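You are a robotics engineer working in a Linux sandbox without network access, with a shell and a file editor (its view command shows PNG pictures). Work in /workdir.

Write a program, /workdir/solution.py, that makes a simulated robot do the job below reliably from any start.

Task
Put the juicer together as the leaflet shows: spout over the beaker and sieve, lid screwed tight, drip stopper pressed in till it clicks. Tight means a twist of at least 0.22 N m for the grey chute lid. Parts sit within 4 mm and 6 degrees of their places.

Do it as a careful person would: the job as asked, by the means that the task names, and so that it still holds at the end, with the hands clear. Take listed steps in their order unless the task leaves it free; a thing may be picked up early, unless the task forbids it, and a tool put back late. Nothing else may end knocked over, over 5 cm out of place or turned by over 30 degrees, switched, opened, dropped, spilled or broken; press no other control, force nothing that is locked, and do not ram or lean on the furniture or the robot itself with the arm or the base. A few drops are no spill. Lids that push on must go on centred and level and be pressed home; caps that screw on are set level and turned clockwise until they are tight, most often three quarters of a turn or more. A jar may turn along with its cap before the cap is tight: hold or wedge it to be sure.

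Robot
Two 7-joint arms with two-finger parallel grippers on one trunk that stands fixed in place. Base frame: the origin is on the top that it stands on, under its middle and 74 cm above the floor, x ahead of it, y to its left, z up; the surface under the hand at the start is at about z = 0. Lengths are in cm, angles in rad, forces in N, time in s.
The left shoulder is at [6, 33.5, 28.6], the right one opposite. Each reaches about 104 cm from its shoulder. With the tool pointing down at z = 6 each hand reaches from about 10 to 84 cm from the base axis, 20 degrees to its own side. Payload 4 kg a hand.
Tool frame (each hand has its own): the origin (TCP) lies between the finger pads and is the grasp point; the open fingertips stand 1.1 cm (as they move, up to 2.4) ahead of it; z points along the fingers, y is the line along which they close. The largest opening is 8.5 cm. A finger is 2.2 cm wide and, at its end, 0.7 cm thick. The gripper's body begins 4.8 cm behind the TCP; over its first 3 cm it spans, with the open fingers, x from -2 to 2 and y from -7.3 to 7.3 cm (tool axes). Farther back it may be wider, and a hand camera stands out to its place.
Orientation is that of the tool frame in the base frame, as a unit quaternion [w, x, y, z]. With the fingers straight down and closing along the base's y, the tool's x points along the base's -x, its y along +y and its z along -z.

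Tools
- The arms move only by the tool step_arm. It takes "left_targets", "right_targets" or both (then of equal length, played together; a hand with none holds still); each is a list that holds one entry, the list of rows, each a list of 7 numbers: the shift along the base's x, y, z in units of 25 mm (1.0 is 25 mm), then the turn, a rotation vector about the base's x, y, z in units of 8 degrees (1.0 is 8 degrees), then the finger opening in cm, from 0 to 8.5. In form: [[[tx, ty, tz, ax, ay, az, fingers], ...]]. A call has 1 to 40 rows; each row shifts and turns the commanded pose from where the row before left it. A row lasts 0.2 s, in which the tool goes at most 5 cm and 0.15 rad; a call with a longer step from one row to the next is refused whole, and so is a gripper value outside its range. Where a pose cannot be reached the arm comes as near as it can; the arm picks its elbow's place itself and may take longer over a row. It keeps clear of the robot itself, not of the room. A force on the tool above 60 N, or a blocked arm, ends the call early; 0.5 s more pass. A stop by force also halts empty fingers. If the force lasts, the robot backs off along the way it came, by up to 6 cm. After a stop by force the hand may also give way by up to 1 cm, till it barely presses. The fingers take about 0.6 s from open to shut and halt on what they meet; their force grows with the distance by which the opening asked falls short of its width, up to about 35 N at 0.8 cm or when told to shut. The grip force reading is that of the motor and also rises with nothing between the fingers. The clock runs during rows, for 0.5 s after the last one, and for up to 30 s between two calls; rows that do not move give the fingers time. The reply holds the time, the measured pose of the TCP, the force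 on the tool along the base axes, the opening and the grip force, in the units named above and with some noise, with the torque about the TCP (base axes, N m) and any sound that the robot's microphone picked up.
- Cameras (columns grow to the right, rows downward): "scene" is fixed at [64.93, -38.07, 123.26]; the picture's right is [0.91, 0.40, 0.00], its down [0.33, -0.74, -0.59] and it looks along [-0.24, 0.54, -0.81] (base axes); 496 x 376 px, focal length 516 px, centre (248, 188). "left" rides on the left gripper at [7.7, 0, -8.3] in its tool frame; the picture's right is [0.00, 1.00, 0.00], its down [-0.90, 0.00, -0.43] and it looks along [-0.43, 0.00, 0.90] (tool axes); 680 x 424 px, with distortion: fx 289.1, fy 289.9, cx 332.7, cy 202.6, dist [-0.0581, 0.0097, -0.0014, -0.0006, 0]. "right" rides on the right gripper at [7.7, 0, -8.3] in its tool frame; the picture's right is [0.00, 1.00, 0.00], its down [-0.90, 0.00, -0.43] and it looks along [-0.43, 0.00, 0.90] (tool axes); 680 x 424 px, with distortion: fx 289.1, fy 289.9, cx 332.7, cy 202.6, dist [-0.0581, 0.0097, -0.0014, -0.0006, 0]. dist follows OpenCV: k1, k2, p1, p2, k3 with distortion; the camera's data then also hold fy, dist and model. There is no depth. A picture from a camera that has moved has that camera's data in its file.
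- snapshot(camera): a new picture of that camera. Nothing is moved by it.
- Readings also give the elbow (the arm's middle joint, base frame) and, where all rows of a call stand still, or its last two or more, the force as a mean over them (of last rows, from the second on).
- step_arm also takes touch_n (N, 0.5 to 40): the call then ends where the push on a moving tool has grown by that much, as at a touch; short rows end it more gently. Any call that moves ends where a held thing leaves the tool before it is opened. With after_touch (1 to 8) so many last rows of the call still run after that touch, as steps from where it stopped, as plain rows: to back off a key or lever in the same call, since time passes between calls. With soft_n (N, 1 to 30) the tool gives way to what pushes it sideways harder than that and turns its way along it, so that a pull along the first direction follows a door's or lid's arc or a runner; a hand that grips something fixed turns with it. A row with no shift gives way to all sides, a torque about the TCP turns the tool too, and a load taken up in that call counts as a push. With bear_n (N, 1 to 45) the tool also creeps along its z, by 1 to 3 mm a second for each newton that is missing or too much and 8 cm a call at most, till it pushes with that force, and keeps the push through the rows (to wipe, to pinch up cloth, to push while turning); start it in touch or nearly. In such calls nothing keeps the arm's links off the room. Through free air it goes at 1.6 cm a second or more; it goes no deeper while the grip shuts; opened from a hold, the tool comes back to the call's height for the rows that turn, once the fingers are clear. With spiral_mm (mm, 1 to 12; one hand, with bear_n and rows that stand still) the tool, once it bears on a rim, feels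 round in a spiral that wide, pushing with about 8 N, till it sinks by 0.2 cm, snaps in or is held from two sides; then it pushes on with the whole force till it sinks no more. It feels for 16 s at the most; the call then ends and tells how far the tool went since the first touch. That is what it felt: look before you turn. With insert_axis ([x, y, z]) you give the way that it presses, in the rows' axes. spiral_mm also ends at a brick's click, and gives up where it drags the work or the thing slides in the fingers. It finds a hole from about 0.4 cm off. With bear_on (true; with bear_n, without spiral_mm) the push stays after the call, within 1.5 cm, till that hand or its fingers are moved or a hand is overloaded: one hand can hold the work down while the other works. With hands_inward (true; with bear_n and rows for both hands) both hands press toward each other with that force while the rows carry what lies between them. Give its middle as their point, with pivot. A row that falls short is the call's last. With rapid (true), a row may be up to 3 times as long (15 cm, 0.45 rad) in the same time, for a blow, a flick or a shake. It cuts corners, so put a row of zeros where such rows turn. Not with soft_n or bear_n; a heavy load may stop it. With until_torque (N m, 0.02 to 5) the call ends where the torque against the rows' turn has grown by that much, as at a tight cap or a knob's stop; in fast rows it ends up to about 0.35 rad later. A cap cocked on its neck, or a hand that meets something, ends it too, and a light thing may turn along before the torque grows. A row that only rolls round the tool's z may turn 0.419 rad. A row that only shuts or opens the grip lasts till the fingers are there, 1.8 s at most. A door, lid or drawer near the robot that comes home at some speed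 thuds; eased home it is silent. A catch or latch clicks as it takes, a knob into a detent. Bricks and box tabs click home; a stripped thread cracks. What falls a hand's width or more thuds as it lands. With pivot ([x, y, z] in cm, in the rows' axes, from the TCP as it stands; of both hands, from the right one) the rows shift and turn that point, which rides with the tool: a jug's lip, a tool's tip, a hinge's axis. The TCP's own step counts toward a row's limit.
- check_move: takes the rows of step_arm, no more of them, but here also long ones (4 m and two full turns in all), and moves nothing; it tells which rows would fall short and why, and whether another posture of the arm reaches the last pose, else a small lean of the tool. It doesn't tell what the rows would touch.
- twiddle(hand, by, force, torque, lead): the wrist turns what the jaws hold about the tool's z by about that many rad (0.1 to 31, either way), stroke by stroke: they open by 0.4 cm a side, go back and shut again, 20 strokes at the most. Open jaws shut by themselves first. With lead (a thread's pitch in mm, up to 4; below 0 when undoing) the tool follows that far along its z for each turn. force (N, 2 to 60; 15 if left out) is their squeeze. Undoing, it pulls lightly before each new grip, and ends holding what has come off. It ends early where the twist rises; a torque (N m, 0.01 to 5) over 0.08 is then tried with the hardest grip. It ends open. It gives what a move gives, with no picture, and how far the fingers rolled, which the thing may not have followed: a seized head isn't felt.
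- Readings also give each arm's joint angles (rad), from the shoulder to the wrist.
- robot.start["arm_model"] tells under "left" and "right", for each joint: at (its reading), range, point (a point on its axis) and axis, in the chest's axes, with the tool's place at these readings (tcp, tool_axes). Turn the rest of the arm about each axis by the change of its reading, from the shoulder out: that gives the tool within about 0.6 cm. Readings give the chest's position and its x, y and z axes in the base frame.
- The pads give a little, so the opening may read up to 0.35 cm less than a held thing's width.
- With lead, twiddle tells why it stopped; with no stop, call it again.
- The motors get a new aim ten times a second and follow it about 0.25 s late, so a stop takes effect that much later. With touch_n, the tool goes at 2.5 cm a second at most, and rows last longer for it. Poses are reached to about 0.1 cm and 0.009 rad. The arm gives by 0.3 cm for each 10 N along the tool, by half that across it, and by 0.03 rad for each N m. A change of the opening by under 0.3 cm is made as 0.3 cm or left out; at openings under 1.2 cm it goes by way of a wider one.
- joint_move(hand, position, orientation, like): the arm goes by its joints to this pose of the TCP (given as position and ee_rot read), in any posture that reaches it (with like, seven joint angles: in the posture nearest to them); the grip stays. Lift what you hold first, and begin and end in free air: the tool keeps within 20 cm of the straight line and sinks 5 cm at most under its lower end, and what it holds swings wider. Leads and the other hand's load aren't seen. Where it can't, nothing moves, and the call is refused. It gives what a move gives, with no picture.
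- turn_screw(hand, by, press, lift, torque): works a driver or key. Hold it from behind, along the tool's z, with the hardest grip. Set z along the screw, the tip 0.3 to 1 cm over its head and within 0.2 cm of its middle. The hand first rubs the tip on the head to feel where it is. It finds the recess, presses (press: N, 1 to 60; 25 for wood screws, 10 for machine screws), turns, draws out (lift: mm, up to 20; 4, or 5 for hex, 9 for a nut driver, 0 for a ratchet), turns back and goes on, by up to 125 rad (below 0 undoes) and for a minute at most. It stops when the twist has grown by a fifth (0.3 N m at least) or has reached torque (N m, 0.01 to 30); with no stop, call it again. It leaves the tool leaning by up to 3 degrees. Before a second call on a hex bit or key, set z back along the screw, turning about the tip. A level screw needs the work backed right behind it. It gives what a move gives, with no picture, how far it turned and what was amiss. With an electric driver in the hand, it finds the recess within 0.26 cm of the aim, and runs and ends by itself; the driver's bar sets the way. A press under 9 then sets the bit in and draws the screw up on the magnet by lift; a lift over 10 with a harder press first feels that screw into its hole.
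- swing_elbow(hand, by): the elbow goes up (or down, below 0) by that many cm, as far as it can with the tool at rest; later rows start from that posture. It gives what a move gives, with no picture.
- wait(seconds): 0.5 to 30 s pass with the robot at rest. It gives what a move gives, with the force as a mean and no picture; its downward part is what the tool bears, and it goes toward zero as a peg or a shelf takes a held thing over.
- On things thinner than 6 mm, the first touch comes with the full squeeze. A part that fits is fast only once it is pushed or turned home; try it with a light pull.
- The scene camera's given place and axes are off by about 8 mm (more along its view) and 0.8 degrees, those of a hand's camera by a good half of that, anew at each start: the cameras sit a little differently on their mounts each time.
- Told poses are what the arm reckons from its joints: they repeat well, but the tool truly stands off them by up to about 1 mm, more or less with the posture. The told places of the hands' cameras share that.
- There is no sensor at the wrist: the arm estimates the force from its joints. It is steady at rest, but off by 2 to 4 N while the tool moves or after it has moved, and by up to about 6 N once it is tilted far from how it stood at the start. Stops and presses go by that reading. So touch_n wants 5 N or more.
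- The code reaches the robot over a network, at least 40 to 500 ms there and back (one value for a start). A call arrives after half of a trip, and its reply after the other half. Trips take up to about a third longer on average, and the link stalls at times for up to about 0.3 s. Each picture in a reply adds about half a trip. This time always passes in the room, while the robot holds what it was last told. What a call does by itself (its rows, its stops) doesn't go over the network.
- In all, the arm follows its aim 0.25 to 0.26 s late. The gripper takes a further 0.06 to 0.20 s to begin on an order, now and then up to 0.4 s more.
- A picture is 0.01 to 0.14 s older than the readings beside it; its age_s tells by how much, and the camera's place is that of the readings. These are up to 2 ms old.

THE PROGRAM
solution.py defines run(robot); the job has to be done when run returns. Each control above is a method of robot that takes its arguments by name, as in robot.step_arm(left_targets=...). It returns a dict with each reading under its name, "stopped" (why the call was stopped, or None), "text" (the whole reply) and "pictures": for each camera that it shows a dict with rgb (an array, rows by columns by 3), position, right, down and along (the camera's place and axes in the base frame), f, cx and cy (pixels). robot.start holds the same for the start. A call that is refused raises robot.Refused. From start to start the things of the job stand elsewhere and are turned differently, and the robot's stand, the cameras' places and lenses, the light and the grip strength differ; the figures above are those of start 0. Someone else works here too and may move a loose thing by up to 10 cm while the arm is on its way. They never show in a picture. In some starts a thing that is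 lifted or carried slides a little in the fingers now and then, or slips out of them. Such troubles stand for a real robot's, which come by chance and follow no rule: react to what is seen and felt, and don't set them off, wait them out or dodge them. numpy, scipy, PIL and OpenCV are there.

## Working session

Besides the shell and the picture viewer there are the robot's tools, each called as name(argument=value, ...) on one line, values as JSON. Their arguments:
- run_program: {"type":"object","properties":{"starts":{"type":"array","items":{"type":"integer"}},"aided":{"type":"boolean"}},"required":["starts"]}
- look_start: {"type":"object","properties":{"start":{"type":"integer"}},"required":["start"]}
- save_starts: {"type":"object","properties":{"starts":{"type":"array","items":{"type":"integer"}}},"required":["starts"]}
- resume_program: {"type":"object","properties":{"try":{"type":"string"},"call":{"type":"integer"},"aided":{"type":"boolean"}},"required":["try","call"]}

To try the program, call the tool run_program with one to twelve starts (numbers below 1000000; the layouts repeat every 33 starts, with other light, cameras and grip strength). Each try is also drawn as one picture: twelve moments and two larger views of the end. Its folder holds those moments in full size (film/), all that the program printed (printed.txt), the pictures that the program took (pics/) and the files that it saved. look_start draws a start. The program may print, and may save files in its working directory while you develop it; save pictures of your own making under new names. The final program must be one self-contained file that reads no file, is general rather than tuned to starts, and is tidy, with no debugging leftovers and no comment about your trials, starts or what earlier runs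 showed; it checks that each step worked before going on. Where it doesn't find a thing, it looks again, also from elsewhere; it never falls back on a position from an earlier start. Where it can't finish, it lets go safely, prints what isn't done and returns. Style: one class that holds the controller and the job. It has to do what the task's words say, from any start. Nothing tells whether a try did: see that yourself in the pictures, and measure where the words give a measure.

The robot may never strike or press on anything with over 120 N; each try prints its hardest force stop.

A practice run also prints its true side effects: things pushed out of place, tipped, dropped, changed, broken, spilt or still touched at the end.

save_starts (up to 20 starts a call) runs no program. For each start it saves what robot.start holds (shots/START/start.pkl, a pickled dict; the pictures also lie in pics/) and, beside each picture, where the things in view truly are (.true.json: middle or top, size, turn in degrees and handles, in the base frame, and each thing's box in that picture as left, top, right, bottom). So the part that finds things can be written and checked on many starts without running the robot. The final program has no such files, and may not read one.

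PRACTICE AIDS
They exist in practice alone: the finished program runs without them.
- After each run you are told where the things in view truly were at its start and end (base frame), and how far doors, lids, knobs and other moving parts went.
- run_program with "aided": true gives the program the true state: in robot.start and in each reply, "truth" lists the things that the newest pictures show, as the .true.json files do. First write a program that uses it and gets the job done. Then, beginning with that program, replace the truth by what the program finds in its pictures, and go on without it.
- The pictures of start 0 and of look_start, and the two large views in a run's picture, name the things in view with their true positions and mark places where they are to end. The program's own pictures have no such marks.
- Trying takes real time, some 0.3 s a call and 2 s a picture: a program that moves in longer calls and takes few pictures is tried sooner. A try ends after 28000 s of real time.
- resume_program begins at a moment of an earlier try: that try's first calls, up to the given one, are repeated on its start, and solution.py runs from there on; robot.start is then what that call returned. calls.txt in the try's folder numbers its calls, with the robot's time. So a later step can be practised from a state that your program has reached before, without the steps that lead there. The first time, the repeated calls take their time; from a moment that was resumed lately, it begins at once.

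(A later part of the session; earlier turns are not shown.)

run_program(starts=[101,102,103,104,105,106,107,108], aided=true)

```text
start 101: the program ran to its end; ended at 416 s after 233 calls; force stops 0; side effects: none; picture: runs/016_start101/film.png
truly, at the start (base frame, cm): orange beaker middle [41.0, 17.5, 5.1], turned 90.0 degrees; black pulp cup middle [41.7, 51.7, 5.1], turned 90.0 degrees; white sieve middle [41.0, 26.5, 2.4], turned 90.0 degrees; grey juicing bowl middle [20.0, 6.6, 3.9], turned 90.0 degrees; red seal middle [41.0, 33.5, 1.6], turned 90.0 degrees; green wiper ring middle [33.0, 70.5, 3.9], turned 90.0 degrees; strainer basket middle [32.5, 0.5, 4.4], turned 90.0 degrees; brown auger middle [32.5, 10.5, 3.8], turned 90.0 degrees; cream hopper middle [33.9, 58.3, 3.0], turned 90.0 degrees; black pusher middle [21.5, 69.5, 5.3], turned 90.0 degrees; yellow pulp gate middle [41.0, 45.3, 2.7], turned 90.0 degrees; grey chute lid middle [20.7, 57.8, 4.9], turned 90.0 degrees; orange drip stopper middle [41.0, 39.5, 2.4], turned 90.0 degrees; juicer base middle [23.5, 35.0, 8.2], turned 90.0 degrees; juicer board middle [29.5, 35.0, 1.1], turned 90.0 degrees
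truly, at the end (base frame, cm): orange beaker middle [23.5, 25.1, 5.7], turned 45.0 degrees; black pulp cup middle [23.5, 45.0, 5.7], turned 105.0 degrees; white sieve middle [23.6, 25.1, 9.6], turned -15.0 degrees; grey juicing bowl middle [23.5, 35.2, 13.9], turned 91.0 degrees; cream hopper middle [23.6, 35.1, 25.0], turned 46.0 degrees; black pusher middle [23.6, 35.1, 24.3], turned 42.0 degrees; yellow pulp gate middle [23.3, 43.3, 14.3], turned 91.0 degrees; grey chute lid middle [23.5, 35.1, 20.1], turned 31.0 degrees; orange drip stopper middle [23.6, 26.5, 14.6], turned -4.0 degrees; juicer base middle [23.5, 35.0, 8.2], turned 90.0 degrees; juicer board middle [29.5, 35.0, 1.1], turned 90.0 degrees
105 -150
  [219] 394s l  [21.47, 69.48, 21.19] yaw -105.1 tilt 0.5 F [-0.2, -0.2, -1.1] Mz -0.02 g 4.39 0.1 j4 1.83 j7 0.35 lag [-0.05  0.08 -0.02]  
  [220] snap left
   fit pusher [-0.01   0.046 -0.031] [0. 0. 0.] [0.76] -> [21.55 69.5   0.92]
  [221] 396s l  [21.54, 69.44, 13.08] yaw -104.7 tilt 0.2 F [-1.9, -0.3, -1.5] Mz 0.09 g 4.39 0.1 j4 1.96 j7 0.50 lag [-0.06  0.02 -0.06]  
  [222] snap left
   fit pusher [ 0.002  0.001 -0.043] [-0.  0.  0.] [0.76 0.7 ] -> [21.55 69.5   0.88]
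  [223] 398s l {'touch_n': 8} [21.6, 69.56, 10.23] yaw -105.1 tilt 0.2 F [-1.4, -1.9, -1.3] Mz 0.13 g 4.39 0.1 j4 1.99 j7 0.55 lag [-0.    0.09  0.  ]  
  [224] 400s l  [21.62, 69.55, 10.25] yaw -105.2 tilt 0.2 F [-1.4, -1.8, -1.3] Mz 0.13 g 2.76 43.7 j4 1.99 j7 0.55 lag [0.02 0.08 0.02]  
  [225] snap left
   grip pusher [-0.02  0.01 -0.01] [ 0.7  0.5 -0. ] 0.67 true [0. 0. 0.] tilt 1 err [ 0.   -0.01 -0.01]
  [226] 402s l  [21.57, 69.51, 13.28] yaw -105.2 tilt 0.2 F [-0.1, -1.4, -1.0] Mz 0.04 g 2.76 43.6 j4 1.96 j7 0.49 lag [-0.03  0.04  0.05]  
  [227] 406s l  [23.62, 35.06, 34.59] yaw -150.0 tilt 0.7 F [-0.6, -1.4, 0.9] Mz 0.0 g 2.76 43.6 j4 2.00 j7 -0.74 lag [-0.05 -0.04 -0.02]  
  [228] snap left
   grip pusher [0.07 0.01 0.01] [-0.3  0.2  0. ] 0.64 | [ 0.07 -0.    0.02] p0.2 0.66 | [ 0.05 -0.01  0.03] p0.3 0.66 true [ 0.08 -0.08 -0.06] tilt 0 err [ 0.04 -0.1  -0.08]
   fit hopper [-0.039 -0.012  0.006] [ 0. -0. -0.] [0.77] -> [23.61 35.04 22.91]
   off [ 0.02 -0.04 -0.09] [ 0.1 -0.4 -0.2]
  [229] 412s l {'touch_n': 7} [23.65, 35.16, 29.25] yaw -149.4 tilt 1.1 F [-1.5, 0.3, 0.0] Mz 0.03 g 2.76 43.9 j4 2.16 j7 -0.72 lag [0. 0. 0.] stopped in row 21 (left hand): the force on the tool changed by as much as was asked; the commanded pose now lies on the row's line, as far along as t 
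   short 0.08
  [230] snap left
   grip pusher [0.05 0.01 0.  ] [-0.1 -0.   0. ] 0.72 | [ 0.06  0.   -0.  ] p-0.1 0.72 | [ 0.12  0.01 -0.06] p-1.2 0.72 true [ 0.05 -0.02  0.  ] tilt 1 err [ 0.01 -0.04 -0.01]
  [231] 414s l  [23.66, 35.16, 29.24] yaw -149.4 tilt 1.1 F [-0.4, 0.3, -1.0] Mz 0.02 g 3.61 0.0 j4 2.16 j7 -0.72 lag [ 0.01  0.   -0.01]  
  [232] 415s l  [23.7, 35.22, 36.25] yaw -149.4 tilt 1.0 F [-0.7, -0.3, -0.9] Mz 0.02 g 3.61 0.1 j4 1.95 j7 -0.73 lag [0.05 0.06 0.  ]  
  [233] snap left
   fit pusher [ 0.043 -0.    -0.099] [ 0.12  1.09 -0.  ] [0.81] -> [23.62 35.06 19.7 ]
   RESULT pusher [-0.05 -0.03 -0.1 ] 0.7 30.4 0.81
   true pusher [23.6, 35.1, 24.3] yaw 42.0 tilt 0 [19.9, 28.7]

start 102: the program ran to its end; ended at 394 s after 230 calls; force stops 0; side effects: none; picture: runs/016_start102/film.png
truly, at the start (base frame, cm): orange beaker middle [41.0, 17.5, 5.1], turned 90.0 degrees; black pulp cup middle [41.7, 51.7, 5.1], turned 90.0 degrees; white sieve middle [41.0, 26.5, 2.4], turned 90.0 degrees; grey juicing bowl middle [20.0, 6.6, 3.9], turned 90.0 degrees; red seal middle [41.0, 33.5, 1.6], turned 90.0 degrees; green wiper ring middle [33.0, 70.5, 3.9], turned 90.0 degrees; strainer basket middle [32.5, 0.5, 4.4], turned 90.0 degrees; brown auger middle [32.5, 10.5, 3.8], turned 90.0 degrees; cream hopper middle [33.9, 58.3, 3.0], turned 90.0 degrees; black pusher middle [21.5, 69.5, 5.3], turned 90.0 degrees; yellow pulp gate middle [41.0, 45.3, 2.7], turned 90.0 degrees; grey chute lid middle [20.7, 57.8, 4.9], turned 90.0 degrees; orange drip stopper middle [41.0, 39.5, 2.4], turned 90.0 degrees; juicer base middle [23.5, 35.0, 8.2], turned 90.0 degrees; juicer board middle [29.5, 35.0, 1.1], turned 90.0 degrees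; juicer leaflet middle [-0.9, 62.4, 13.3], turned 89.0 degrees
truly, at the end (base frame, cm): orange beaker middle [23.5, 25.0, 5.7], turned 45.0 degrees; black pulp cup middle [23.4, 44.9, 5.7], turned 105.0 degrees; white sieve middle [23.6, 24.9, 9.6], turned -15.0 degrees; grey juicing bowl middle [23.5, 35.1, 13.9], turned 91.0 degrees; cream hopper middle [23.6, 35.0, 25.0], turned 46.0 degrees; black pusher middle [23.6, 35.1, 24.3], turned 46.0 degrees; yellow pulp gate middle [23.5, 43.2, 14.3], turned 91.0 degrees; grey chute lid middle [23.5, 35.0, 20.1], turned 31.0 degrees; orange drip stopper middle [23.7, 26.4, 14.6], turned -19.0 degrees; juicer base middle [23.5, 35.0, 8.2], turned 90.0 degrees; juicer board middle [29.5, 35.0, 1.1], turned 90.0 degrees
5 -149
  [216] 374s l  [21.42, 69.43, 21.12] yaw -105.0 tilt 0.5 F [-0.1, -2.5, 1.7] Mz 0.03 g 4.41 0.2 j4 1.81 j7 -0.05 lag [-0.02  0.    0.03]  
  [217] snap left
   fit pusher [-0.042  0.039 -0.026] [0. 0. 0.] [0.76] -> [21.55 69.53  0.84]
  [218] 376s l  [21.5, 69.56, 13.05] yaw -105.0 tilt 0.3 F [-0.1, -1.3, 1.8] Mz 0.08 g 4.41 0.1 j4 1.94 j7 -0.01 lag [-0.07  0.03  0.05]  
  [219] snap left
   fit pusher [ 0.044 -0.    -0.021] [-0.  0.  0.] [0.76 0.71] -> [21.54 69.49  0.82]
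  [220] 378s l {'touch_n': 8} [21.61, 69.49, 10.11] yaw -105.0 tilt 0.2 F [-0.4, -2.0, 1.1] Mz 0.03 g 4.41 0.1 j4 1.98 j7 0.02 lag [0.   0.03 0.05]  
  [221] 380s l  [21.62, 69.5, 10.13] yaw -105.0 tilt 0.2 F [-0.3, -1.8, 1.4] Mz 0.04 g 2.75 34.8 j4 1.98 j7 0.02 lag [0.01 0.04 0.07]  
  [222] snap left
   grip pusher [-0.04 -0.03 -0.  ] [0.5 0.4 0. ] 0.71 true [0. 0. 0.] tilt 1 err [-0.02 -0.04 -0.08]
  [223] 381s l  [21.56, 69.52, 13.14] yaw -105.0 tilt 0.1 F [-1.7, -1.6, 0.7] Mz -0.01 g 2.75 35.1 j4 1.94 j7 -0.00 lag [-0.05  0.06  0.08]  
  [224] 386s l  [23.66, 34.97, 34.52] yaw -149.7 tilt 0.6 F [-0.5, -0.5, -0.4] Mz 0.02 g 2.75 34.6 j4 1.99 j7 -0.25 lag [-0.03 -0.01  0.08]  
  [225] snap left
   grip pusher [0.02 0.04 0.01] [ 0.1  0.2 -0. ] 0.69 | [0.02 0.04 0.01] p0.2 0.70 | [-0.    0.04  0.03] p0.5 0.70 true [ 0.07 -0.02 -0.01] tilt 0 err [-0.05 -0.07 -0.1 ]
   fit hopper [-0.052  0.019  0.007] [ 0.   -0.01 -0.  ] [0.78] -> [23.62 34.97 22.82]
   off [ 0.04 -0.07 -0.02] [-0.2 -0.5 -0.5]
  [226] 391s l {'touch_n': 7} [23.68, 35.12, 29.15] yaw -149.1 tilt 1.0 F [-0.8, -2.1, 2.2] Mz -0.03 g 2.75 35.4 j4 2.14 j7 -0.26 lag [0. 0. 0.] stopped in row 21 (left hand): the force on the tool changed by as much as was asked; the commanded pose now lies on the row's line, as far along as t 
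   short 0.12
  [227] snap left
   grip pusher [0.01 0.02 0.02] [-0.  -0.2 -0. ] 0.79 | [-0.    0.02  0.04] p-0.1 0.79 | [ 0.07  0.03 -0.02] p-1.4 0.79 true [-0.02 -0.06  0.02] tilt 0 err [ 0.02 -0.07 -0.08]
  [228] 393s l  [23.69, 35.12, 29.14] yaw -149.1 tilt 1.0 F [-0.3, -1.7, 1.7] Mz -0.03 g 3.65 0.1 j4 2.14 j7 -0.26 lag [ 0.01  0.   -0.01]  
  [229] 394s l  [23.7, 35.05, 36.13] yaw -149.1 tilt 1.1 F [-1.7, -1.2, 1.0] Mz -0.06 g 3.65 0.0 j4 1.94 j7 -0.26 lag [ 0.02 -0.07 -0.02]  
  [230] snap left
   fit pusher [ 0.024  0.026 -0.089] [-0.02  0.67  0.  ] [0.74] -> [23.63 34.99 19.62]
   RESULT pusher [-0.06 -0.01 -0.09] 0.3 30.1 0.74
   true pusher [23.6, 35.1, 24.3] yaw 46.0 tilt 0 [19.9, 28.7]

start 103: the program ran to its end; ended at 475 s after 254 calls; force stops 0; side effects: none; picture: runs/016_start103/film.png
truly, at the start (base frame, cm): orange beaker middle [41.0, 17.5, 5.1], turned 90.0 degrees; black pulp cup middle [41.7, 51.7, 5.1], turned 90.0 degrees; white sieve middle [41.0, 26.5, 2.4], turned 90.0 degrees; grey juicing bowl middle [20.0, 6.6, 3.9], turned 90.0 degrees; red seal middle [41.0, 33.5, 1.6], turned 90.0 degrees; green wiper ring middle [33.0, 70.5, 3.9], turned 90.0 degrees; strainer basket middle [32.5, 0.5, 4.4], turned 90.0 degrees; brown auger middle [32.5, 10.5, 3.8], turned 90.0 degrees; cream hopper middle [33.9, 58.3, 3.0], turned 90.0 degrees; black pusher middle [21.5, 69.5, 5.3], turned 90.0 degrees; yellow pulp gate middle [41.0, 45.3, 2.7], turned 90.0 degrees; grey chute lid middle [20.7, 57.8, 4.9], turned 90.0 degrees; orange drip stopper middle [41.0, 39.5, 2.4], turned 90.0 degrees; juicer base middle [23.5, 35.0, 8.2], turned 90.0 degrees; juicer board middle [29.5, 35.0, 1.1], turned 90.0 degrees
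truly, at the end (base frame, cm): orange beaker middle [23.6, 25.0, 5.7], turned 46.0 degrees; black pulp cup middle [23.5, 45.0, 5.7], turned 105.0 degrees; white sieve middle [23.7, 25.1, 9.6], turned -15.0 degrees; grey juicing bowl middle [23.5, 35.1, 13.9], turned 91.0 degrees; cream hopper middle [23.6, 35.1, 25.0], turned 44.0 degrees; black pusher middle [23.6, 35.1, 24.3], turned 39.0 degrees; yellow pulp gate middle [23.3, 43.2, 14.3], turned 92.0 degrees; grey chute lid middle [23.5, 35.0, 20.1], turned 46.0 degrees; orange drip stopper middle [23.8, 26.4, 14.6], turned 30.0 degrees; juicer base middle [23.5, 35.0, 8.2], turned 90.0 degrees; juicer board middle [29.5, 35.0, 1.1], turned 90.0 degrees
.59 69.55  0.88]
  [242] 454s l {'touch_n': 8} [21.63, 69.57, 10.2] yaw -105.1 tilt 0.3 F [1.3, 0.6, -0.4] Mz -0.17 g 4.41 0.1 j4 1.99 j7 0.54 lag [0.   0.07 0.04]  
  [243] 456s l  [21.64, 69.57, 10.23] yaw -105.1 tilt 0.3 F [1.4, 0.6, -0.2] Mz -0.16 g 2.76 41.9 j4 1.99 j7 0.54 lag [0.01 0.07 0.07]  
  [244] snap left
   grip pusher [-0.02  0.07 -0.02] [ 0.6  0.4 -0. ] 0.73 true [0. 0. 0.] tilt 1 err [0.04 0.04 0.  ]
  [245] 458s l  [21.56, 69.59, 13.18] yaw -105.1 tilt 0.3 F [-0.3, 0.2, -0.8] Mz 0.13 g 2.76 41.8 j4 1.96 j7 0.50 lag [-0.07  0.09  0.02]  
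  [246] 463s l  [23.64, 35.04, 34.56] yaw -150.0 tilt 0.8 F [-0.2, -0.3, -0.1] Mz -0.01 g 2.73 41.9 j4 2.00 j7 -0.74 lag [-0.05  0.   -0.06]  
  [247] snap left
   grip pusher [0.12 0.02 0.04] [ 0.2  0.3 -0. ] 0.65 | [0.01 0.   0.31] p0.3 0.75 SLID | [-0.01  0.    0.33] p0.6 0.76 true [ 0.07 -0.03  0.23] tilt 1 err [ 0.05 -0.06 -0.07] MOVED
   fit hopper [-0.029 -0.027  0.005] [ 0. -0. -0.] [0.81] -> [23.62 35.07 22.91]
   off [ 0.06 -0.08 -0.39] [ 0.5 -0.2  0.3]
  [248] 465s l {'touch_n': 7} [23.67, 35.21, 35.02] yaw -150.5 tilt 0.7 F [-0.6, 1.1, -1.1] Mz -0.06 g 2.73 41.8 j4 1.98 j7 -0.73 lag [-0.03  0.07  0.02]  
  [249] snap left
   grip pusher [-0.    0.02  0.02] [ 0.3  0.  -0. ] 0.73 | [-0.03  0.03  0.06] p0.1 0.74 | [-0.03  0.03  0.06] p0.2 0.74 true [0.02 0.06 0.39] tilt 0 err [0.04 0.05 0.06] MOVED
   fit hopper [-0.027 -0.029  0.005] [ 0. -0. -0.] [0.79] -> [23.62 35.08 22.91]
   off [-0.04  0.02  0.05] [-0.4 -0.1 -0.2]
  [250] 471s l {'touch_n': 7} [23.68, 35.18, 29.56] yaw -150.5 tilt 0.8 F [-0.7, -0.1, -0.8] Mz 0.07 g 2.73 41.7 j4 2.15 j7 -0.72 lag [0. 0. 0.] stopped in row 21 (left hand): the force on the tool changed by as much as was asked; the commanded pose now lies on the row's line, as far along as t 
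   short 0.1
  [251] snap left
   grip pusher [0.   0.02 0.01] [ 0.2 -0.1 -0. ] 0.83 | [0.   0.03 0.02] p-0.0 0.84 | [ 0.05  0.03 -0.02] p-0.9 0.84 true [ 0.02 -0.02  0.33] tilt 0 err [ 0.09 -0.03  0.01] MOVED
  [252] 473s l  [23.68, 35.18, 29.56] yaw -150.5 tilt 0.7 F [-0.3, 0.2, -1.4] Mz 0.06 g 3.53 0.1 j4 2.15 j7 -0.72 lag [0. 0. 0.]  
  [253] 474s l  [23.63, 35.2, 36.6] yaw -150.5 tilt 0.8 F [0.9, 0.2, -0.4] Mz 0.07 g 3.53 0.1 j4 1.94 j7 -0.73 lag [-0.05  0.02  0.04]  
  [254] snap left
   fit pusher [ 0.052 -0.033 -0.058] [-0.35  0.56 -0.  ] [0.89] -> [23.67 35.11 19.74]
   RESULT pusher [-0.08 -0.06 -0.06] 0.7 29.8 0.89
   true pusher [23.6, 35.1, 24.3] yaw 39.0 tilt 0 [19.9, 28.7]

start 104: the program ran to its end; ended at 416 s after 229 calls; force stops 0; side effects: none; picture: runs/016_start104/film.png
truly, at the start (base frame, cm): orange beaker middle [41.0, 17.5, 5.1], turned 90.0 degrees; black pulp cup middle [41.7, 51.7, 5.1], turned 90.0 degrees; white sieve middle [41.0, 26.5, 2.4], turned 90.0 degrees; grey juicing bowl middle [20.0, 6.6, 3.9], turned 90.0 degrees; red seal middle [41.0, 33.5, 1.6], turned 90.0 degrees; green wiper ring middle [33.0, 70.5, 3.9], turned 90.0 degrees; strainer basket middle [32.5, 0.5, 4.4], turned 90.0 degrees; brown auger middle [32.5, 10.5, 3.8], turned 90.0 degrees; cream hopper middle [33.9, 58.3, 3.0], turned 90.0 degrees; black pusher middle [21.5, 69.5, 5.3], turned 90.0 degrees; yellow pulp gate middle [41.0, 45.3, 2.7], turned 90.0 degrees; grey chute lid middle [20.7, 57.8, 4.9], turned 90.0 degrees; orange drip stopper middle [41.0, 39.5, 2.4], turned 90.0 degrees; juicer base middle [23.5, 35.0, 8.2], turned 90.0 degrees; juicer board middle [29.5, 35.0, 1.1], turned 90.0 degrees
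truly, at the end (base frame, cm): orange beaker middle [23.5, 25.1, 5.7], turned 45.0 degrees; black pulp cup middle [23.5, 44.9, 5.7], turned 105.0 degrees; white sieve middle [23.5, 25.1, 9.6], turned -15.0 degrees; grey juicing bowl middle [23.5, 35.1, 13.9], turned 91.0 degrees; cream hopper middle [23.6, 35.0, 25.0], turned 45.0 degrees; black pusher middle [23.6, 35.0, 24.3], turned 45.0 degrees; yellow pulp gate middle [23.3, 43.3, 14.3], turned 91.0 degrees; grey chute lid middle [23.5, 35.0, 20.1], turned 31.0 degrees; orange drip stopper middle [23.7, 26.4, 14.6], turned -1.0 degrees; juicer base middle [23.5, 35.0, 8.2], turned 90.0 degrees; juicer board middle [29.5, 35.0, 1.1], turned 90.0 degrees
4 lean 0 yaws -105 -150
  [215] 394s l  [21.5, 69.46, 21.22] yaw -105.3 tilt 0.3 F [1.0, 0.2, 0.5] Mz 0.1 g 4.41 0.1 j4 1.81 j7 -0.07 lag [0.01 0.02 0.08]  
  [216] snap left
   fit pusher [-0.045  0.033 -0.034] [-0.  0.  0.] [0.69] -> [21.54 69.54  0.9 ]
  [217] 396s l  [21.51, 69.57, 13.13] yaw -105.0 tilt 0.3 F [-0.1, 0.1, 0.4] Mz 0.01 g 4.41 0.1 j4 1.94 j7 -0.03 lag [-0.02  0.05  0.12]  
  [218] snap left
   fit pusher [ 0.03  -0.005 -0.024] [-0.  0.  0.] [0.7  0.69] -> [21.53 69.51  0.88]
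  [219] 399s l {'touch_n': 8} [21.6, 69.48, 10.2] yaw -105.0 tilt 0.3 F [-0.1, -0.4, -0.5] Mz 0.07 g 4.41 0.1 j4 1.98 j7 -0.01 lag [0.05 0.03 0.15]  
  [220] 400s l  [21.6, 69.46, 10.18] yaw -105.0 tilt 0.2 F [0.1, -0.4, -0.3] Mz 0.05 g 2.76 33.5 j4 1.98 j7 -0.01 lag [0.05 0.01 0.13]  
  [221] snap left
   grip pusher [-0.04 -0.02 -0.01] [0.6 0.4 0. ] 0.68 true [0. 0. 0.] tilt 1 err [-0.03 -0.02 -0.01]
  [222] 402s l  [21.52, 69.52, 13.22] yaw -105.0 tilt 0.3 F [-1.0, -0.4, -1.0] Mz 0.0 g 2.76 33.1 j4 1.94 j7 -0.03 lag [-0.03  0.07  0.17]  
  [223] 406s l  [23.61, 35.02, 34.59] yaw -149.7 tilt 0.8 F [0.0, -0.6, 0.0] Mz -0.05 g 2.76 34.3 j4 1.98 j7 -0.22 lag [0.01 0.04 0.19]  
  [224] snap left
   grip pusher [-0.02 -0.   -0.02] [0.2 0.4 0. ] 0.63 | [-0.01  0.01 -0.03] p0.4 0.64 | [-0.06  0.01  0.01] p1.0 0.65 true [-0.01 -0.03 -0.09] tilt 1 err [-0.02 -0.   -0.09]
   fit hopper [-0.021  0.014  0.006] [ 0. -0. -0.] [0.74] -> [23.58 35.01 22.89]
   off [ 0.02 -0.02  0.02] [-0.2 -0.2  0. ]
  [225] 412s l {'touch_n': 7} [23.64, 35.05, 29.13] yaw -149.7 tilt 0.7 F [-1.2, -0.8, 0.6] Mz -0.18 g 2.76 34.0 j4 2.14 j7 -0.23 lag [0. 0. 0.] stopped in row 21 (left hand): the force on the tool changed by as much as was asked; the commanded pose now lies on the row's line, as far along as t 
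   short 0.07
  [226] snap left
   grip pusher [ 0.    0.03 -0.02] [-0.  0.  0.] 0.67 | [ 0.01  0.02 -0.03] p-0.0 0.67 | [ 0.07  0.02 -0.08] p-1.0 0.69 true [-0.05 -0.01 -0.05] tilt 1 err [ 0.02  0.   -0.05]
  [227] 414s l  [23.65, 35.06, 29.13] yaw -149.7 tilt 1.2 F [-0.1, -0.3, 0.0] Mz -0.24 g 3.63 0.1 j4 2.15 j7 -0.22 lag [0.01 0.01 0.  ]  
  [228] 415s l  [23.68, 35.06, 36.2] yaw -149.8 tilt 1.3 F [0.2, -1.2, -1.1] Mz -0.18 g 3.63 0.1 j4 1.94 j7 -0.22 lag [0.04 0.01 0.07]  
  [229] snap left
   fit pusher [ 0.027  0.008 -0.053] [ 0.37  0.27 -0.  ] [0.76] -> [23.62 34.97 19.73]
   RESULT pusher [-0.07  0.06 -0.05] 0.3 30.0 0.76
   true pusher [23.6, 35.0, 24.3] yaw 45.0 tilt 0 [19.9, 28.7]

start 105: the program ran to its end; ended at 430 s after 224 calls; force stops 0; side effects: none; picture: runs/016_start105/film.png
truly, at the start (base frame, cm): orange beaker middle [41.0, 17.5, 5.1], turned 90.0 degrees; black pulp cup middle [41.7, 51.7, 5.1], turned 90.0 degrees; white sieve middle [41.0, 26.5, 2.4], turned 90.0 degrees; grey juicing bowl middle [20.0, 6.6, 3.9], turned 90.0 degrees; red seal middle [41.0, 33.5, 1.6], turned 90.0 degrees; green wiper ring middle [33.0, 70.5, 3.9], turned 90.0 degrees; strainer basket middle [32.5, 0.5, 4.4], turned 90.0 degrees; brown auger middle [32.5, 10.5, 3.8], turned 90.0 degrees; cream hopper middle [33.9, 58.3, 3.0], turned 90.0 degrees; black pusher middle [21.5, 69.5, 5.3], turned 90.0 degrees; yellow pulp gate middle [41.0, 45.3, 2.7], turned 90.0 degrees; grey chute lid middle [20.7, 57.8, 4.9], turned 90.0 degrees; orange drip stopper middle [41.0, 39.5, 2.4], turned 90.0 degrees; juicer base middle [23.5, 35.0, 8.2], turned 90.0 degrees; juicer board middle [29.5, 35.0, 1.1], turned 90.0 degrees
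truly, at the end (base frame, cm): orange beaker middle [23.6, 25.1, 5.7], turned 45.0 degrees; black pulp cup middle [23.5, 44.9, 5.7], turned 106.0 degrees; white sieve middle [23.7, 25.1, 9.6], turned -15.0 degrees; grey juicing bowl middle [23.6, 35.1, 13.9], turned 91.0 degrees; cream hopper middle [23.6, 35.1, 25.0], turned 45.0 degrees; black pusher middle [23.7, 35.1, 24.3], turned 45.0 degrees; yellow pulp gate middle [23.5, 43.3, 14.3], turned 90.0 degrees; grey chute lid middle [23.6, 35.0, 20.1], turned 31.0 degrees; orange drip stopper middle [23.7, 26.4, 14.6], turned 5.0 degrees; juicer base middle [23.5, 35.0, 8.2], turned 90.0 degrees; juicer board middle [29.5, 35.0, 1.1], turned 90.0 degrees
210] 406s l  [21.57, 69.47, 21.25] yaw -105.1 tilt 0.5 F [1.6, -2.8, 1.6] Mz 0.04 g 4.39 0.1 j4 1.81 j7 0.01 lag [ 0.04 -0.05  0.08]  
  [211] snap left
   fit pusher [ 0.018 -0.004 -0.032] [-0.  0.  0.] [0.74] -> [21.49 69.48  0.9 ]
  [212] 409s l  [21.49, 69.53, 13.06] yaw -105.1 tilt 0.0 F [2.1, -0.6, 1.7] Mz -0.15 g 4.39 0.0 j4 1.95 j7 0.08 lag [ 0.04 -0.    0.04]  
  [213] snap left
   fit pusher [-0.006 -0.007 -0.034] [-0.  0.  0.] [0.74 0.67] -> [21.49 69.49  0.87]
  [214] 412s l {'touch_n': 8} [21.46, 69.44, 10.11] yaw -105.1 tilt 0.1 F [3.3, -1.6, 0.1] Mz -0.09 g 4.39 0.0 j4 1.98 j7 0.11 lag [ 0.01 -0.05 -0.01]  
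  [215] 414s l  [21.46, 69.44, 10.16] yaw -105.1 tilt 0.1 F [3.4, -1.5, 0.5] Mz -0.1 g 2.77 40.9 j4 1.98 j7 0.11 lag [ 0.01 -0.05  0.04]  
  [216] snap left
   grip pusher [-0.02  0.01  0.01] [ 0.1  0.4 -0. ] 0.71 true [0. 0. 0.] tilt 0 err [-0.04 -0.01 -0.04]
  [217] 416s l  [21.45, 69.45, 13.17] yaw -105.1 tilt 0.0 F [4.0, -1.6, -2.5] Mz -0.06 g 2.77 41.2 j4 1.95 j7 0.08 lag [ 0.   -0.04  0.05]  
  [218] 420s l  [23.49, 35.08, 34.53] yaw -149.7 tilt 0.4 F [3.5, -0.6, 0.8] Mz 0.02 g 2.77 41.5 j4 1.99 j7 -0.32 lag [-0.05 -0.06  0.  ]  
  [219] snap left
   grip pusher [-0.01 -0.05 -0.01] [-0.1  0.4  0. ] 0.69 | [ 0.   -0.05 -0.03] p0.3 0.70 | [-0.03 -0.05 -0.  ] p0.7 0.70 true [-0.01 -0.05 -0.03] tilt 1 err [-0.01  0.02 -0.06]
   fit hopper [-0.05  -0.007  0.006] [ 0.   -0.01 -0.  ] [0.76] -> [23.61 35.12 22.89]
   off [ 0.12  0.09 -0.05] [ 0.2 -0.3  0.1]
  [220] 426s l {'touch_n': 7} [23.66, 35.11, 29.17] yaw -149.6 tilt 0.5 F [1.0, -2.2, 3.3] Mz -0.04 g 2.77 40.0 j4 2.14 j7 -0.33 lag [0. 0. 0.] stopped in row 21 (left hand): the force on the tool changed by as much as was asked; the commanded pose now lies on the row's line, as far along as t 
   short 0.1
  [221] snap left
   grip pusher [-0.02 -0.01 -0.  ] [-0.1 -0.   0. ] 0.66 | [-0.02 -0.01 -0.01] p-0.0 0.68 | [ 0.09 -0.02 -0.1 ] p-2.0 0.67 true [ 0.01 -0.01  0.01] tilt 1 err [-0.06 -0.01 -0.03]
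  [222] 428s l  [23.66, 35.11, 29.16] yaw -149.6 tilt 0.5 F [1.9, -1.4, 2.6] Mz -0.04 g 3.6 0.1 j4 2.14 j7 -0.33 lag [ 0.    0.   -0.01]  
  [223] 429s l  [23.63, 35.14, 36.16] yaw -149.6 tilt 0.4 F [0.8, -2.5, 0.6] Mz -0.1 g 3.6 0.2 j4 1.94 j7 -0.32 lag [-0.03  0.03 -0.01]  
  [224] snap left
   fit pusher [ 0.047 -0.021 -0.107] [-0.35  0.86 -0.  ] [0.77] -> [23.63 35.12 19.68]
   RESULT pusher [-0.07 -0.01 -0.11] 0.6 30.2 0.77
   true pusher [23.7, 35.1, 24.3] yaw 45.0 tilt 0 [19.9, 28.7]

start 106: the program ran to its end; ended at 438 s after 220 calls; force stops 0; side effects: none; picture: runs/016_start106/film.png
truly, at the start (base frame, cm): orange beaker middle [41.0, 17.5, 5.1], turned 90.0 degrees; black pulp cup middle [41.7, 51.7, 5.1], turned 90.0 degrees; white sieve middle [41.0, 26.5, 2.4], turned 90.0 degrees; grey juicing bowl middle [20.0, 6.6, 3.9], turned 90.0 degrees; red seal middle [41.0, 33.5, 1.6], turned 90.0 degrees; green wiper ring middle [33.0, 70.5, 3.9], turned 90.0 degrees; strainer basket middle [32.5, 0.5, 4.4], turned 90.0 degrees; brown auger middle [32.5, 10.5, 3.8], turned 90.0 degrees; cream hopper middle [33.9, 58.3, 3.0], turned 90.0 degrees; black pusher middle [21.5, 69.5, 5.3], turned 90.0 degrees; yellow pulp gate middle [41.0, 45.3, 2.7], turned 90.0 degrees; grey chute lid middle [20.7, 57.8, 4.9], turned 90.0 degrees; orange drip stopper middle [41.0, 39.5, 2.4], turned 90.0 degrees; juicer base middle [23.5, 35.0, 8.2], turned 90.0 degrees; juicer board middle [29.5, 35.0, 1.1], turned 90.0 degrees
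truly, at the end (base frame, cm): orange beaker middle [23.6, 25.1, 5.7], turned 45.0 degrees; black pulp cup middle [23.5, 44.9, 5.7], turned 105.0 degrees; white sieve middle [23.6, 25.0, 9.6], turned -15.0 degrees; grey juicing bowl middle [23.5, 35.1, 13.9], turned 90.0 degrees; cream hopper middle [23.6, 35.0, 25.0], turned 45.0 degrees; black pusher middle [23.6, 35.0, 24.3], turned 45.0 degrees; yellow pulp gate middle [23.5, 43.2, 14.3], turned 90.0 degrees; grey chute lid middle [23.5, 35.0, 20.1], turned 30.0 degrees; orange drip stopper middle [23.5, 26.4, 14.6], turned -11.0 degrees; juicer base middle [23.5, 35.0, 8.2], turned 90.0 degrees; juicer board middle [29.5, 35.0, 1.1], turned 90.0 degrees; juicer leaflet middle [-0.7, 60.6, 13.3], turned 94.0 degrees
0 yaws -105 -150
  [206] 413s l  [21.51, 69.56, 21.24] yaw -104.5 tilt 0.6 F [0.5, -0.8, -1.3] Mz 0.1 g 4.39 0.1 j4 1.81 j7 -0.06 lag [-0.09  0.09 -0.01]  
  [207] snap left
   fit pusher [-0.003  0.047 -0.016] [0. 0. 0.] [0.79] -> [21.55 69.49  0.95]
  [208] 416s l  [21.55, 69.46, 13.08] yaw -105.1 tilt 0.2 F [0.4, 1.0, -1.0] Mz -0.05 g 4.39 0.1 j4 1.94 j7 -0.02 lag [-0.09  0.06 -0.07]  
  [209] snap left
   fit pusher [ 0.005 -0.004 -0.023] [0. 0. 0.] [0.79 0.7 ] -> [21.54 69.49  0.92]
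  [210] 418s l {'touch_n': 8} [21.59, 69.46, 10.24] yaw -105.1 tilt 0.5 F [-0.9, -1.5, -0.8] Mz -0.02 g 4.39 0.1 j4 1.98 j7 -0.02 lag [-0.04  0.03 -0.05]  
  [211] 420s l  [21.6, 69.47, 10.28] yaw -105.1 tilt 0.5 F [-0.6, -1.5, -0.2] Mz 0.0 g 2.76 41.1 j4 1.98 j7 -0.02 lag [-0.03  0.04 -0.01]  
  [212] snap left
   grip pusher [-0.05  0.03 -0.01] [0.4 0.5 0. ] 0.72 true [0. 0. 0.] tilt 0 err [-0.04 -0.04  0.03]
  [213] 422s l  [21.6, 69.46, 13.3] yaw -105.1 tilt 0.5 F [-0.8, -0.7, -3.5] Mz -0.01 g 2.76 40.2 j4 1.94 j7 -0.03 lag [-0.03  0.03  0.01]  
  [214] 427s l  [23.63, 35.1, 34.67] yaw -149.6 tilt 0.5 F [-0.1, -0.4, -2.1] Mz 0.0 g 2.76 40.6 j4 1.98 j7 -0.25 lag [-0.04  0.1   0.02]  
  [215] snap left
   grip pusher [0.02 0.03 0.  ] [ 0.   0.2 -0. ] 0.71 | [0.02 0.03 0.  ] p0.2 0.71 | [0.   0.03 0.02] p0.4 0.71 true [ 0.02 -0.03 -0.01] tilt 1 err [-0.02 -0.04  0.02]
   fit hopper [-0.043 -0.018  0.007] [ 0. -0. -0.] [0.81] -> [23.63 35.02 22.92]
   off [ 0.01  0.04 -0.  ] [-0.1  0.1  0. ]
  [216] 433s l {'touch_n': 7} [23.68, 35.1, 29.29] yaw -149.6 tilt 0.6 F [-0.3, -0.7, -1.0] Mz -0.01 g 2.76 40.9 j4 2.14 j7 -0.25 lag [0. 0. 0.] stopped in row 21 (left hand): the force on the tool changed by as much as was asked; the commanded pose now lies on the row's line, as far along as t 
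   short 0.13
  [217] snap left
   grip pusher [ 0.01  0.03 -0.01] [ 0. -0. -0.] 0.81 | [ 0.01  0.03 -0.02] p-0.1 0.82 | [ 0.07  0.04 -0.07] p-1.1 0.82 true [-0.08 -0.01  0.01] tilt 1 err [0.04 0.01 0.05]
  [218] 435s l  [23.68, 35.1, 29.28] yaw -149.6 tilt 0.6 F [0.1, -0.3, -1.8] Mz -0.01 g 3.6 0.0 j4 2.14 j7 -0.25 lag [ 0.    0.   -0.01]  
  [219] 437s l  [23.69, 35.05, 36.29] yaw -149.6 tilt 0.6 F [-0.4, 0.7, -1.2] Mz -0.01 g 3.6 0.1 j4 1.93 j7 -0.24 lag [ 0.01 -0.05  0.  ]  
  [220] snap left
   fit pusher [ 0.039 -0.028 -0.02 ] [-0.24  0.77  0.  ] [0.75] -> [23.64 35.03 19.79]
   RESULT pusher [-0.06 -0.02 -0.02] 0.6 30.0 0.75
   true pusher [23.6, 35.0, 24.3] yaw 45.0 tilt 0 [19.9, 28.7]

start 107: the program ran to its end; ended at 432 s after 232 calls; force stops 0; side effects: none; picture: runs/016_start107/film.png
truly, at the start (base frame, cm): orange beaker middle [41.0, 17.5, 5.1], turned 90.0 degrees; black pulp cup middle [41.7, 51.7, 5.1], turned 90.0 degrees; white sieve middle [41.0, 26.5, 2.4], turned 90.0 degrees; grey juicing bowl middle [20.0, 6.6, 3.9], turned 90.0 degrees; red seal middle [41.0, 33.5, 1.6], turned 90.0 degrees; green wiper ring middle [33.0, 70.5, 3.9], turned 90.0 degrees; strainer basket middle [32.5, 0.5, 4.4], turned 90.0 degrees; brown auger middle [32.5, 10.5, 3.8], turned 90.0 degrees; cream hopper middle [33.9, 58.3, 3.0], turned 90.0 degrees; black pusher middle [21.5, 69.5, 5.3], turned 90.0 degrees; yellow pulp gate middle [41.0, 45.3, 2.7], turned 90.0 degrees; grey chute lid middle [20.7, 57.8, 4.9], turned 90.0 degrees; orange drip stopper middle [41.0, 39.5, 2.4], turned 90.0 degrees; juicer base middle [23.5, 35.0, 8.2], turned 90.0 degrees; juicer board middle [29.5, 35.0, 1.1], turned 90.0 degrees
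truly, at the end (base frame, cm): orange beaker middle [23.6, 25.1, 5.7], turned 45.0 degrees; black pulp cup middle [23.4, 44.9, 5.7], turned 105.0 degrees; white sieve middle [23.6, 25.1, 9.6], turned 30.0 degrees; grey juicing bowl middle [23.6, 35.2, 13.9], turned 90.0 degrees; cream hopper middle [23.6, 35.1, 25.0], turned 46.0 degrees; black pusher middle [23.7, 35.1, 24.3], turned 46.0 degrees; yellow pulp gate middle [23.5, 43.3, 14.3], turned 90.0 degrees; grey chute lid middle [23.6, 35.1, 20.1], turned 31.0 degrees; orange drip stopper middle [23.6, 26.5, 14.6], turned -30.0 degrees; juicer base middle [23.5, 35.0, 8.2], turned 90.0 degrees; juicer board middle [29.5, 35.0, 1.1], turned 90.0 degrees
 -105 -149
  [218] 409s l  [21.51, 69.56, 21.15] yaw -105.1 tilt 0.3 F [-0.2, -0.3, 1.4] Mz 0.16 g 4.39 0.2 j4 1.81 j7 -0.05 lag [-0.07  0.05 -0.06]  
  [219] snap left
   fit pusher [-0.004  0.082 -0.02 ] [0. 0. 0.] [0.77] -> [21.58 69.48  0.89]
  [220] 411s l  [21.61, 69.45, 13.08] yaw -104.5 tilt 0.3 F [0.9, 0.1, 1.5] Mz 0.2 g 4.39 0.0 j4 1.95 j7 -0.02 lag [-0.04  0.02 -0.06]  
  [221] snap left
   fit pusher [ 0.013 -0.019 -0.002] [-0.  0.  0.] [0.76 0.69] -> [21.56 69.47  0.89]
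  [222] 414s l {'touch_n': 8} [21.53, 69.46, 10.22] yaw -105.1 tilt 0.4 F [0.9, -0.5, 1.4] Mz 0.2 g 4.39 0.1 j4 1.97 j7 0.02 lag [-0.07  0.   -0.02]  
  [223] 415s l  [21.57, 69.44, 10.24] yaw -105.1 tilt 0.4 F [0.9, -0.5, 1.6] Mz 0.18 g 2.76 41.7 j4 1.97 j7 0.02 lag [-0.03 -0.02  0.  ]  
  [224] snap left
   grip pusher [-0.02  0.02 -0.01] [ 0.5  0.5 -0. ] 0.72 true [0. 0. 0.] tilt 1 err [ 0.   -0.03  0.  ]
  [225] 417s l  [21.57, 69.53, 13.28] yaw -105.1 tilt 0.3 F [-0.5, 0.0, -0.7] Mz 0.03 g 2.76 42.3 j4 1.94 j7 0.00 lag [-0.03  0.07  0.04]  
  [226] 422s l  [23.58, 35.05, 34.51] yaw -148.8 tilt 1.1 F [0.0, -0.1, 0.1] Mz 0.15 g 2.76 41.5 j4 1.98 j7 -0.26 lag [-0.05  0.02 -0.05]  
  [227] snap left
   grip pusher [-0.01 -0.01 -0.02] [0.1 0.2 0. ] 0.72 | [ 0.01 -0.01 -0.04] p0.1 0.72 | [-0.   -0.01 -0.04] p0.2 0.72 true [-0.03 -0.01 -0.03] tilt 0 err [ 0.01  0.   -0.  ]
   fit hopper [-0.051 -0.019  0.008] [ 0.   -0.01 -0.  ] [0.78] -> [23.68 35.07 22.87]
   off [ 0.11 -0.02 -0.07] [-0.  -0.1  0.1]
  [228] 428s l {'touch_n': 7} [23.69, 35.12, 29.24] yaw -149.3 tilt 1.1 F [-0.4, -0.2, 1.5] Mz 0.25 g 2.76 41.9 j4 2.14 j7 -0.25 lag [0. 0. 0.] stopped in row 21 (left hand): the force on the tool changed by as much as was asked; the commanded pose now lies on the row's line, as far along as t 
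   short 0.17
  [229] snap left
   grip pusher [ 0.01 -0.04  0.02] [-0.1 -0.   0. ] 0.71 | [ 0.01 -0.04  0.03] p0.0 0.71 | [ 0.51 -0.04 -0.38] p-8.3 0.73 true [-0.02 -0.04 -0.  ] tilt 0 err [ 0.01 -0.01 -0.02]
  [230] 430s l  [23.69, 35.13, 29.24] yaw -149.3 tilt 1.1 F [0.1, 0.2, 0.8] Mz 0.24 g 3.6 0.0 j4 2.14 j7 -0.25 lag [0.   0.01 0.  ]  
  [231] 432s l  [23.64, 35.15, 36.22] yaw -149.3 tilt 1.0 F [-0.7, 0.3, -0.4] Mz 0.0 g 3.6 0.1 j4 1.93 j7 -0.25 lag [-0.05  0.03 -0.02]  
  [232] snap left
   fit pusher [ 0.038 -0.023  0.026] [ 0.21  0.33 -0.  ] [0.73] -> [23.7  35.08 19.79]
   RESULT pusher [-0.07 -0.03  0.03] 0.4 29.7 0.73
   true pusher [23.7, 35.1, 24.3] yaw 46.0 tilt 0 [19.9, 28.7]

start 108: the program ran to its end; ended at 424 s after 222 calls; force stops 0; side effects: none; picture: runs/016_start108/film.png
truly, at the start (base frame, cm): orange beaker middle [41.0, 17.5, 5.1], turned 90.0 degrees; black pulp cup middle [41.7, 51.7, 5.1], turned 90.0 degrees; white sieve middle [41.0, 26.5, 2.4], turned 90.0 degrees; grey juicing bowl middle [20.0, 6.6, 3.9], turned 90.0 degrees; red seal middle [41.0, 33.5, 1.6], turned 90.0 degrees; green wiper ring middle [33.0, 70.5, 3.9], turned 90.0 degrees; strainer basket middle [32.5, 0.5, 4.4], turned 90.0 degrees; brown auger middle [32.5, 10.5, 3.8], turned 90.0 degrees; cream hopper middle [33.9, 58.3, 3.0], turned 90.0 degrees; black pusher middle [21.5, 69.5, 5.3], turned 90.0 degrees; yellow pulp gate middle [41.0, 45.3, 2.7], turned 90.0 degrees; grey chute lid middle [20.7, 57.8, 4.9], turned 90.0 degrees; orange drip stopper middle [41.0, 39.5, 2.4], turned 90.0 degrees; juicer base middle [23.5, 35.0, 8.2], turned 90.0 degrees; juicer board middle [29.5, 35.0, 1.1], turned 90.0 degrees
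truly, at the end (base frame, cm): orange beaker middle [23.6, 25.0, 5.7], turned 45.0 degrees; black pulp cup middle [23.4, 45.0, 5.7], turned 105.0 degrees; white sieve middle [23.6, 25.0, 9.6], turned -15.0 degrees; grey juicing bowl middle [23.6, 35.1, 13.9], turned 91.0 degrees; cream hopper middle [23.6, 35.0, 25.0], turned 45.0 degrees; black pusher middle [23.7, 35.0, 24.3], turned 45.0 degrees; yellow pulp gate middle [23.4, 43.3, 14.3], turned 91.0 degrees; grey chute lid middle [23.6, 35.0, 20.1], turned 32.0 degrees; orange drip stopper middle [23.7, 26.4, 14.6], turned -3.0 degrees; juicer base middle [23.5, 35.0, 8.2], turned 90.0 degrees; juicer board middle [29.5, 35.0, 1.1], turned 90.0 degrees
5 -150
  [208] 401s l  [21.46, 69.51, 21.16] yaw -104.7 tilt 0.2 F [-1.1, -0.4, 0.0] Mz -0.16 g 4.41 0.1 j4 1.82 j7 -0.07 lag [-0.01  0.07  0.02]  
  [209] snap left
   fit pusher [-0.006 -0.011 -0.03 ] [-0.  0.  0.] [0.75] -> [21.49 69.51  0.89]
  [210] 403s l  [21.5, 69.44, 13.08] yaw -105.1 tilt 0.4 F [0.3, 0.7, 0.5] Mz -0.05 g 4.41 0.2 j4 1.94 j7 -0.02 lag [-0.    0.    0.01]  
  [211] snap left
   fit pusher [ 0.029  0.006 -0.029] [-0.  0.  0.] [0.75 0.68] -> [21.49 69.48  0.86]
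  [212] 406s l {'touch_n': 8} [21.48, 69.53, 10.16] yaw -105.1 tilt 0.4 F [0.0, -1.4, 1.4] Mz 0.02 g 4.41 0.1 j4 1.97 j7 -0.02 lag [-0.01  0.05  0.02]  
  [213] 407s l  [21.49, 69.55, 10.21] yaw -105.1 tilt 0.5 F [0.2, -1.4, 1.5] Mz 0.02 g 2.77 32.1 j4 1.97 j7 -0.02 lag [-0.    0.07  0.07]  
  [214] snap left
   grip pusher [-0.04  0.06  0.  ] [-0.2  0.4 -0. ] 0.73 true [0. 0. 0.] tilt 0 err [-0.04 -0.03 -0.04]
  [215] 409s l  [21.49, 69.54, 13.17] yaw -105.1 tilt 0.4 F [-0.5, 0.9, -1.7] Mz -0.14 g 2.77 31.6 j4 1.94 j7 -0.03 lag [-0.    0.06  0.03]  
  [216] 414s l  [23.66, 35.13, 34.61] yaw -149.5 tilt 0.5 F [-1.4, -1.3, -1.6] Mz 0.0 g 2.77 31.6 j4 1.98 j7 -0.26 lag [-0.01  0.08  0.02]  
  [217] snap left
   grip pusher [-0.03 -0.   -0.02] [-0.   0.3 -0. ] 0.68 | [-0.02 -0.01 -0.05] p0.3 0.69 | [-0.04 -0.01 -0.02] p0.6 0.69 true [ 0.01 -0.04 -0.1 ] tilt 1 err [-0.04 -0.04 -0.12]
   fit hopper [-0.039  0.019  0.007] [ 0.   -0.01 -0.  ] [0.78] -> [23.59 35.05 22.88]
   off [0.06 0.06 0.  ] [ 0.4 -0.4  0.3]
  [218] 420s l {'touch_n': 7} [23.79, 35.07, 29.22] yaw -150.0 tilt 1.3 F [-0.5, 0.1, 0.6] Mz 0.1 g 2.77 31.6 j4 2.13 j7 -0.28 lag [0. 0. 0.] stopped in row 21 (left hand): the force on the tool changed by as much as was asked; the commanded pose now lies on the row's line, as far along as t 
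   short 0.12
  [219] snap left
   grip pusher [-0.03  0.02 -0.  ] [-0.  0. -0.] 0.72 | [-0.04  0.02  0.  ] p0.1 0.72 | [ 0.3  -0.04 -0.28] p-5.1 0.75 true [0.01 0.02 0.01] tilt 1 err [-0.08 -0.02 -0.02]
  [220] 422s l  [23.79, 35.07, 29.21] yaw -150.0 tilt 1.3 F [0.3, 0.4, -0.5] Mz 0.1 g 3.63 0.1 j4 2.13 j7 -0.28 lag [ 0.    0.   -0.01]  
  [221] 424s l  [23.84, 35.08, 36.25] yaw -150.0 tilt 1.2 F [-0.2, 0.6, -1.5] Mz -0.11 g 3.63 0.1 j4 1.92 j7 -0.27 lag [0.05 0.01 0.03]  
  [222] snap left
   fit pusher [ 0.043 -0.033 -0.088] [0.05 0.71 0.  ] [0.73] -> [23.58 35.01 19.68]
   RESULT pusher [-0.03  0.06 -0.09] 0.3 29.8 0.73
   true pusher [23.7, 35.0, 24.3] yaw 45.0 tilt 0 [19.9, 28.7]
```

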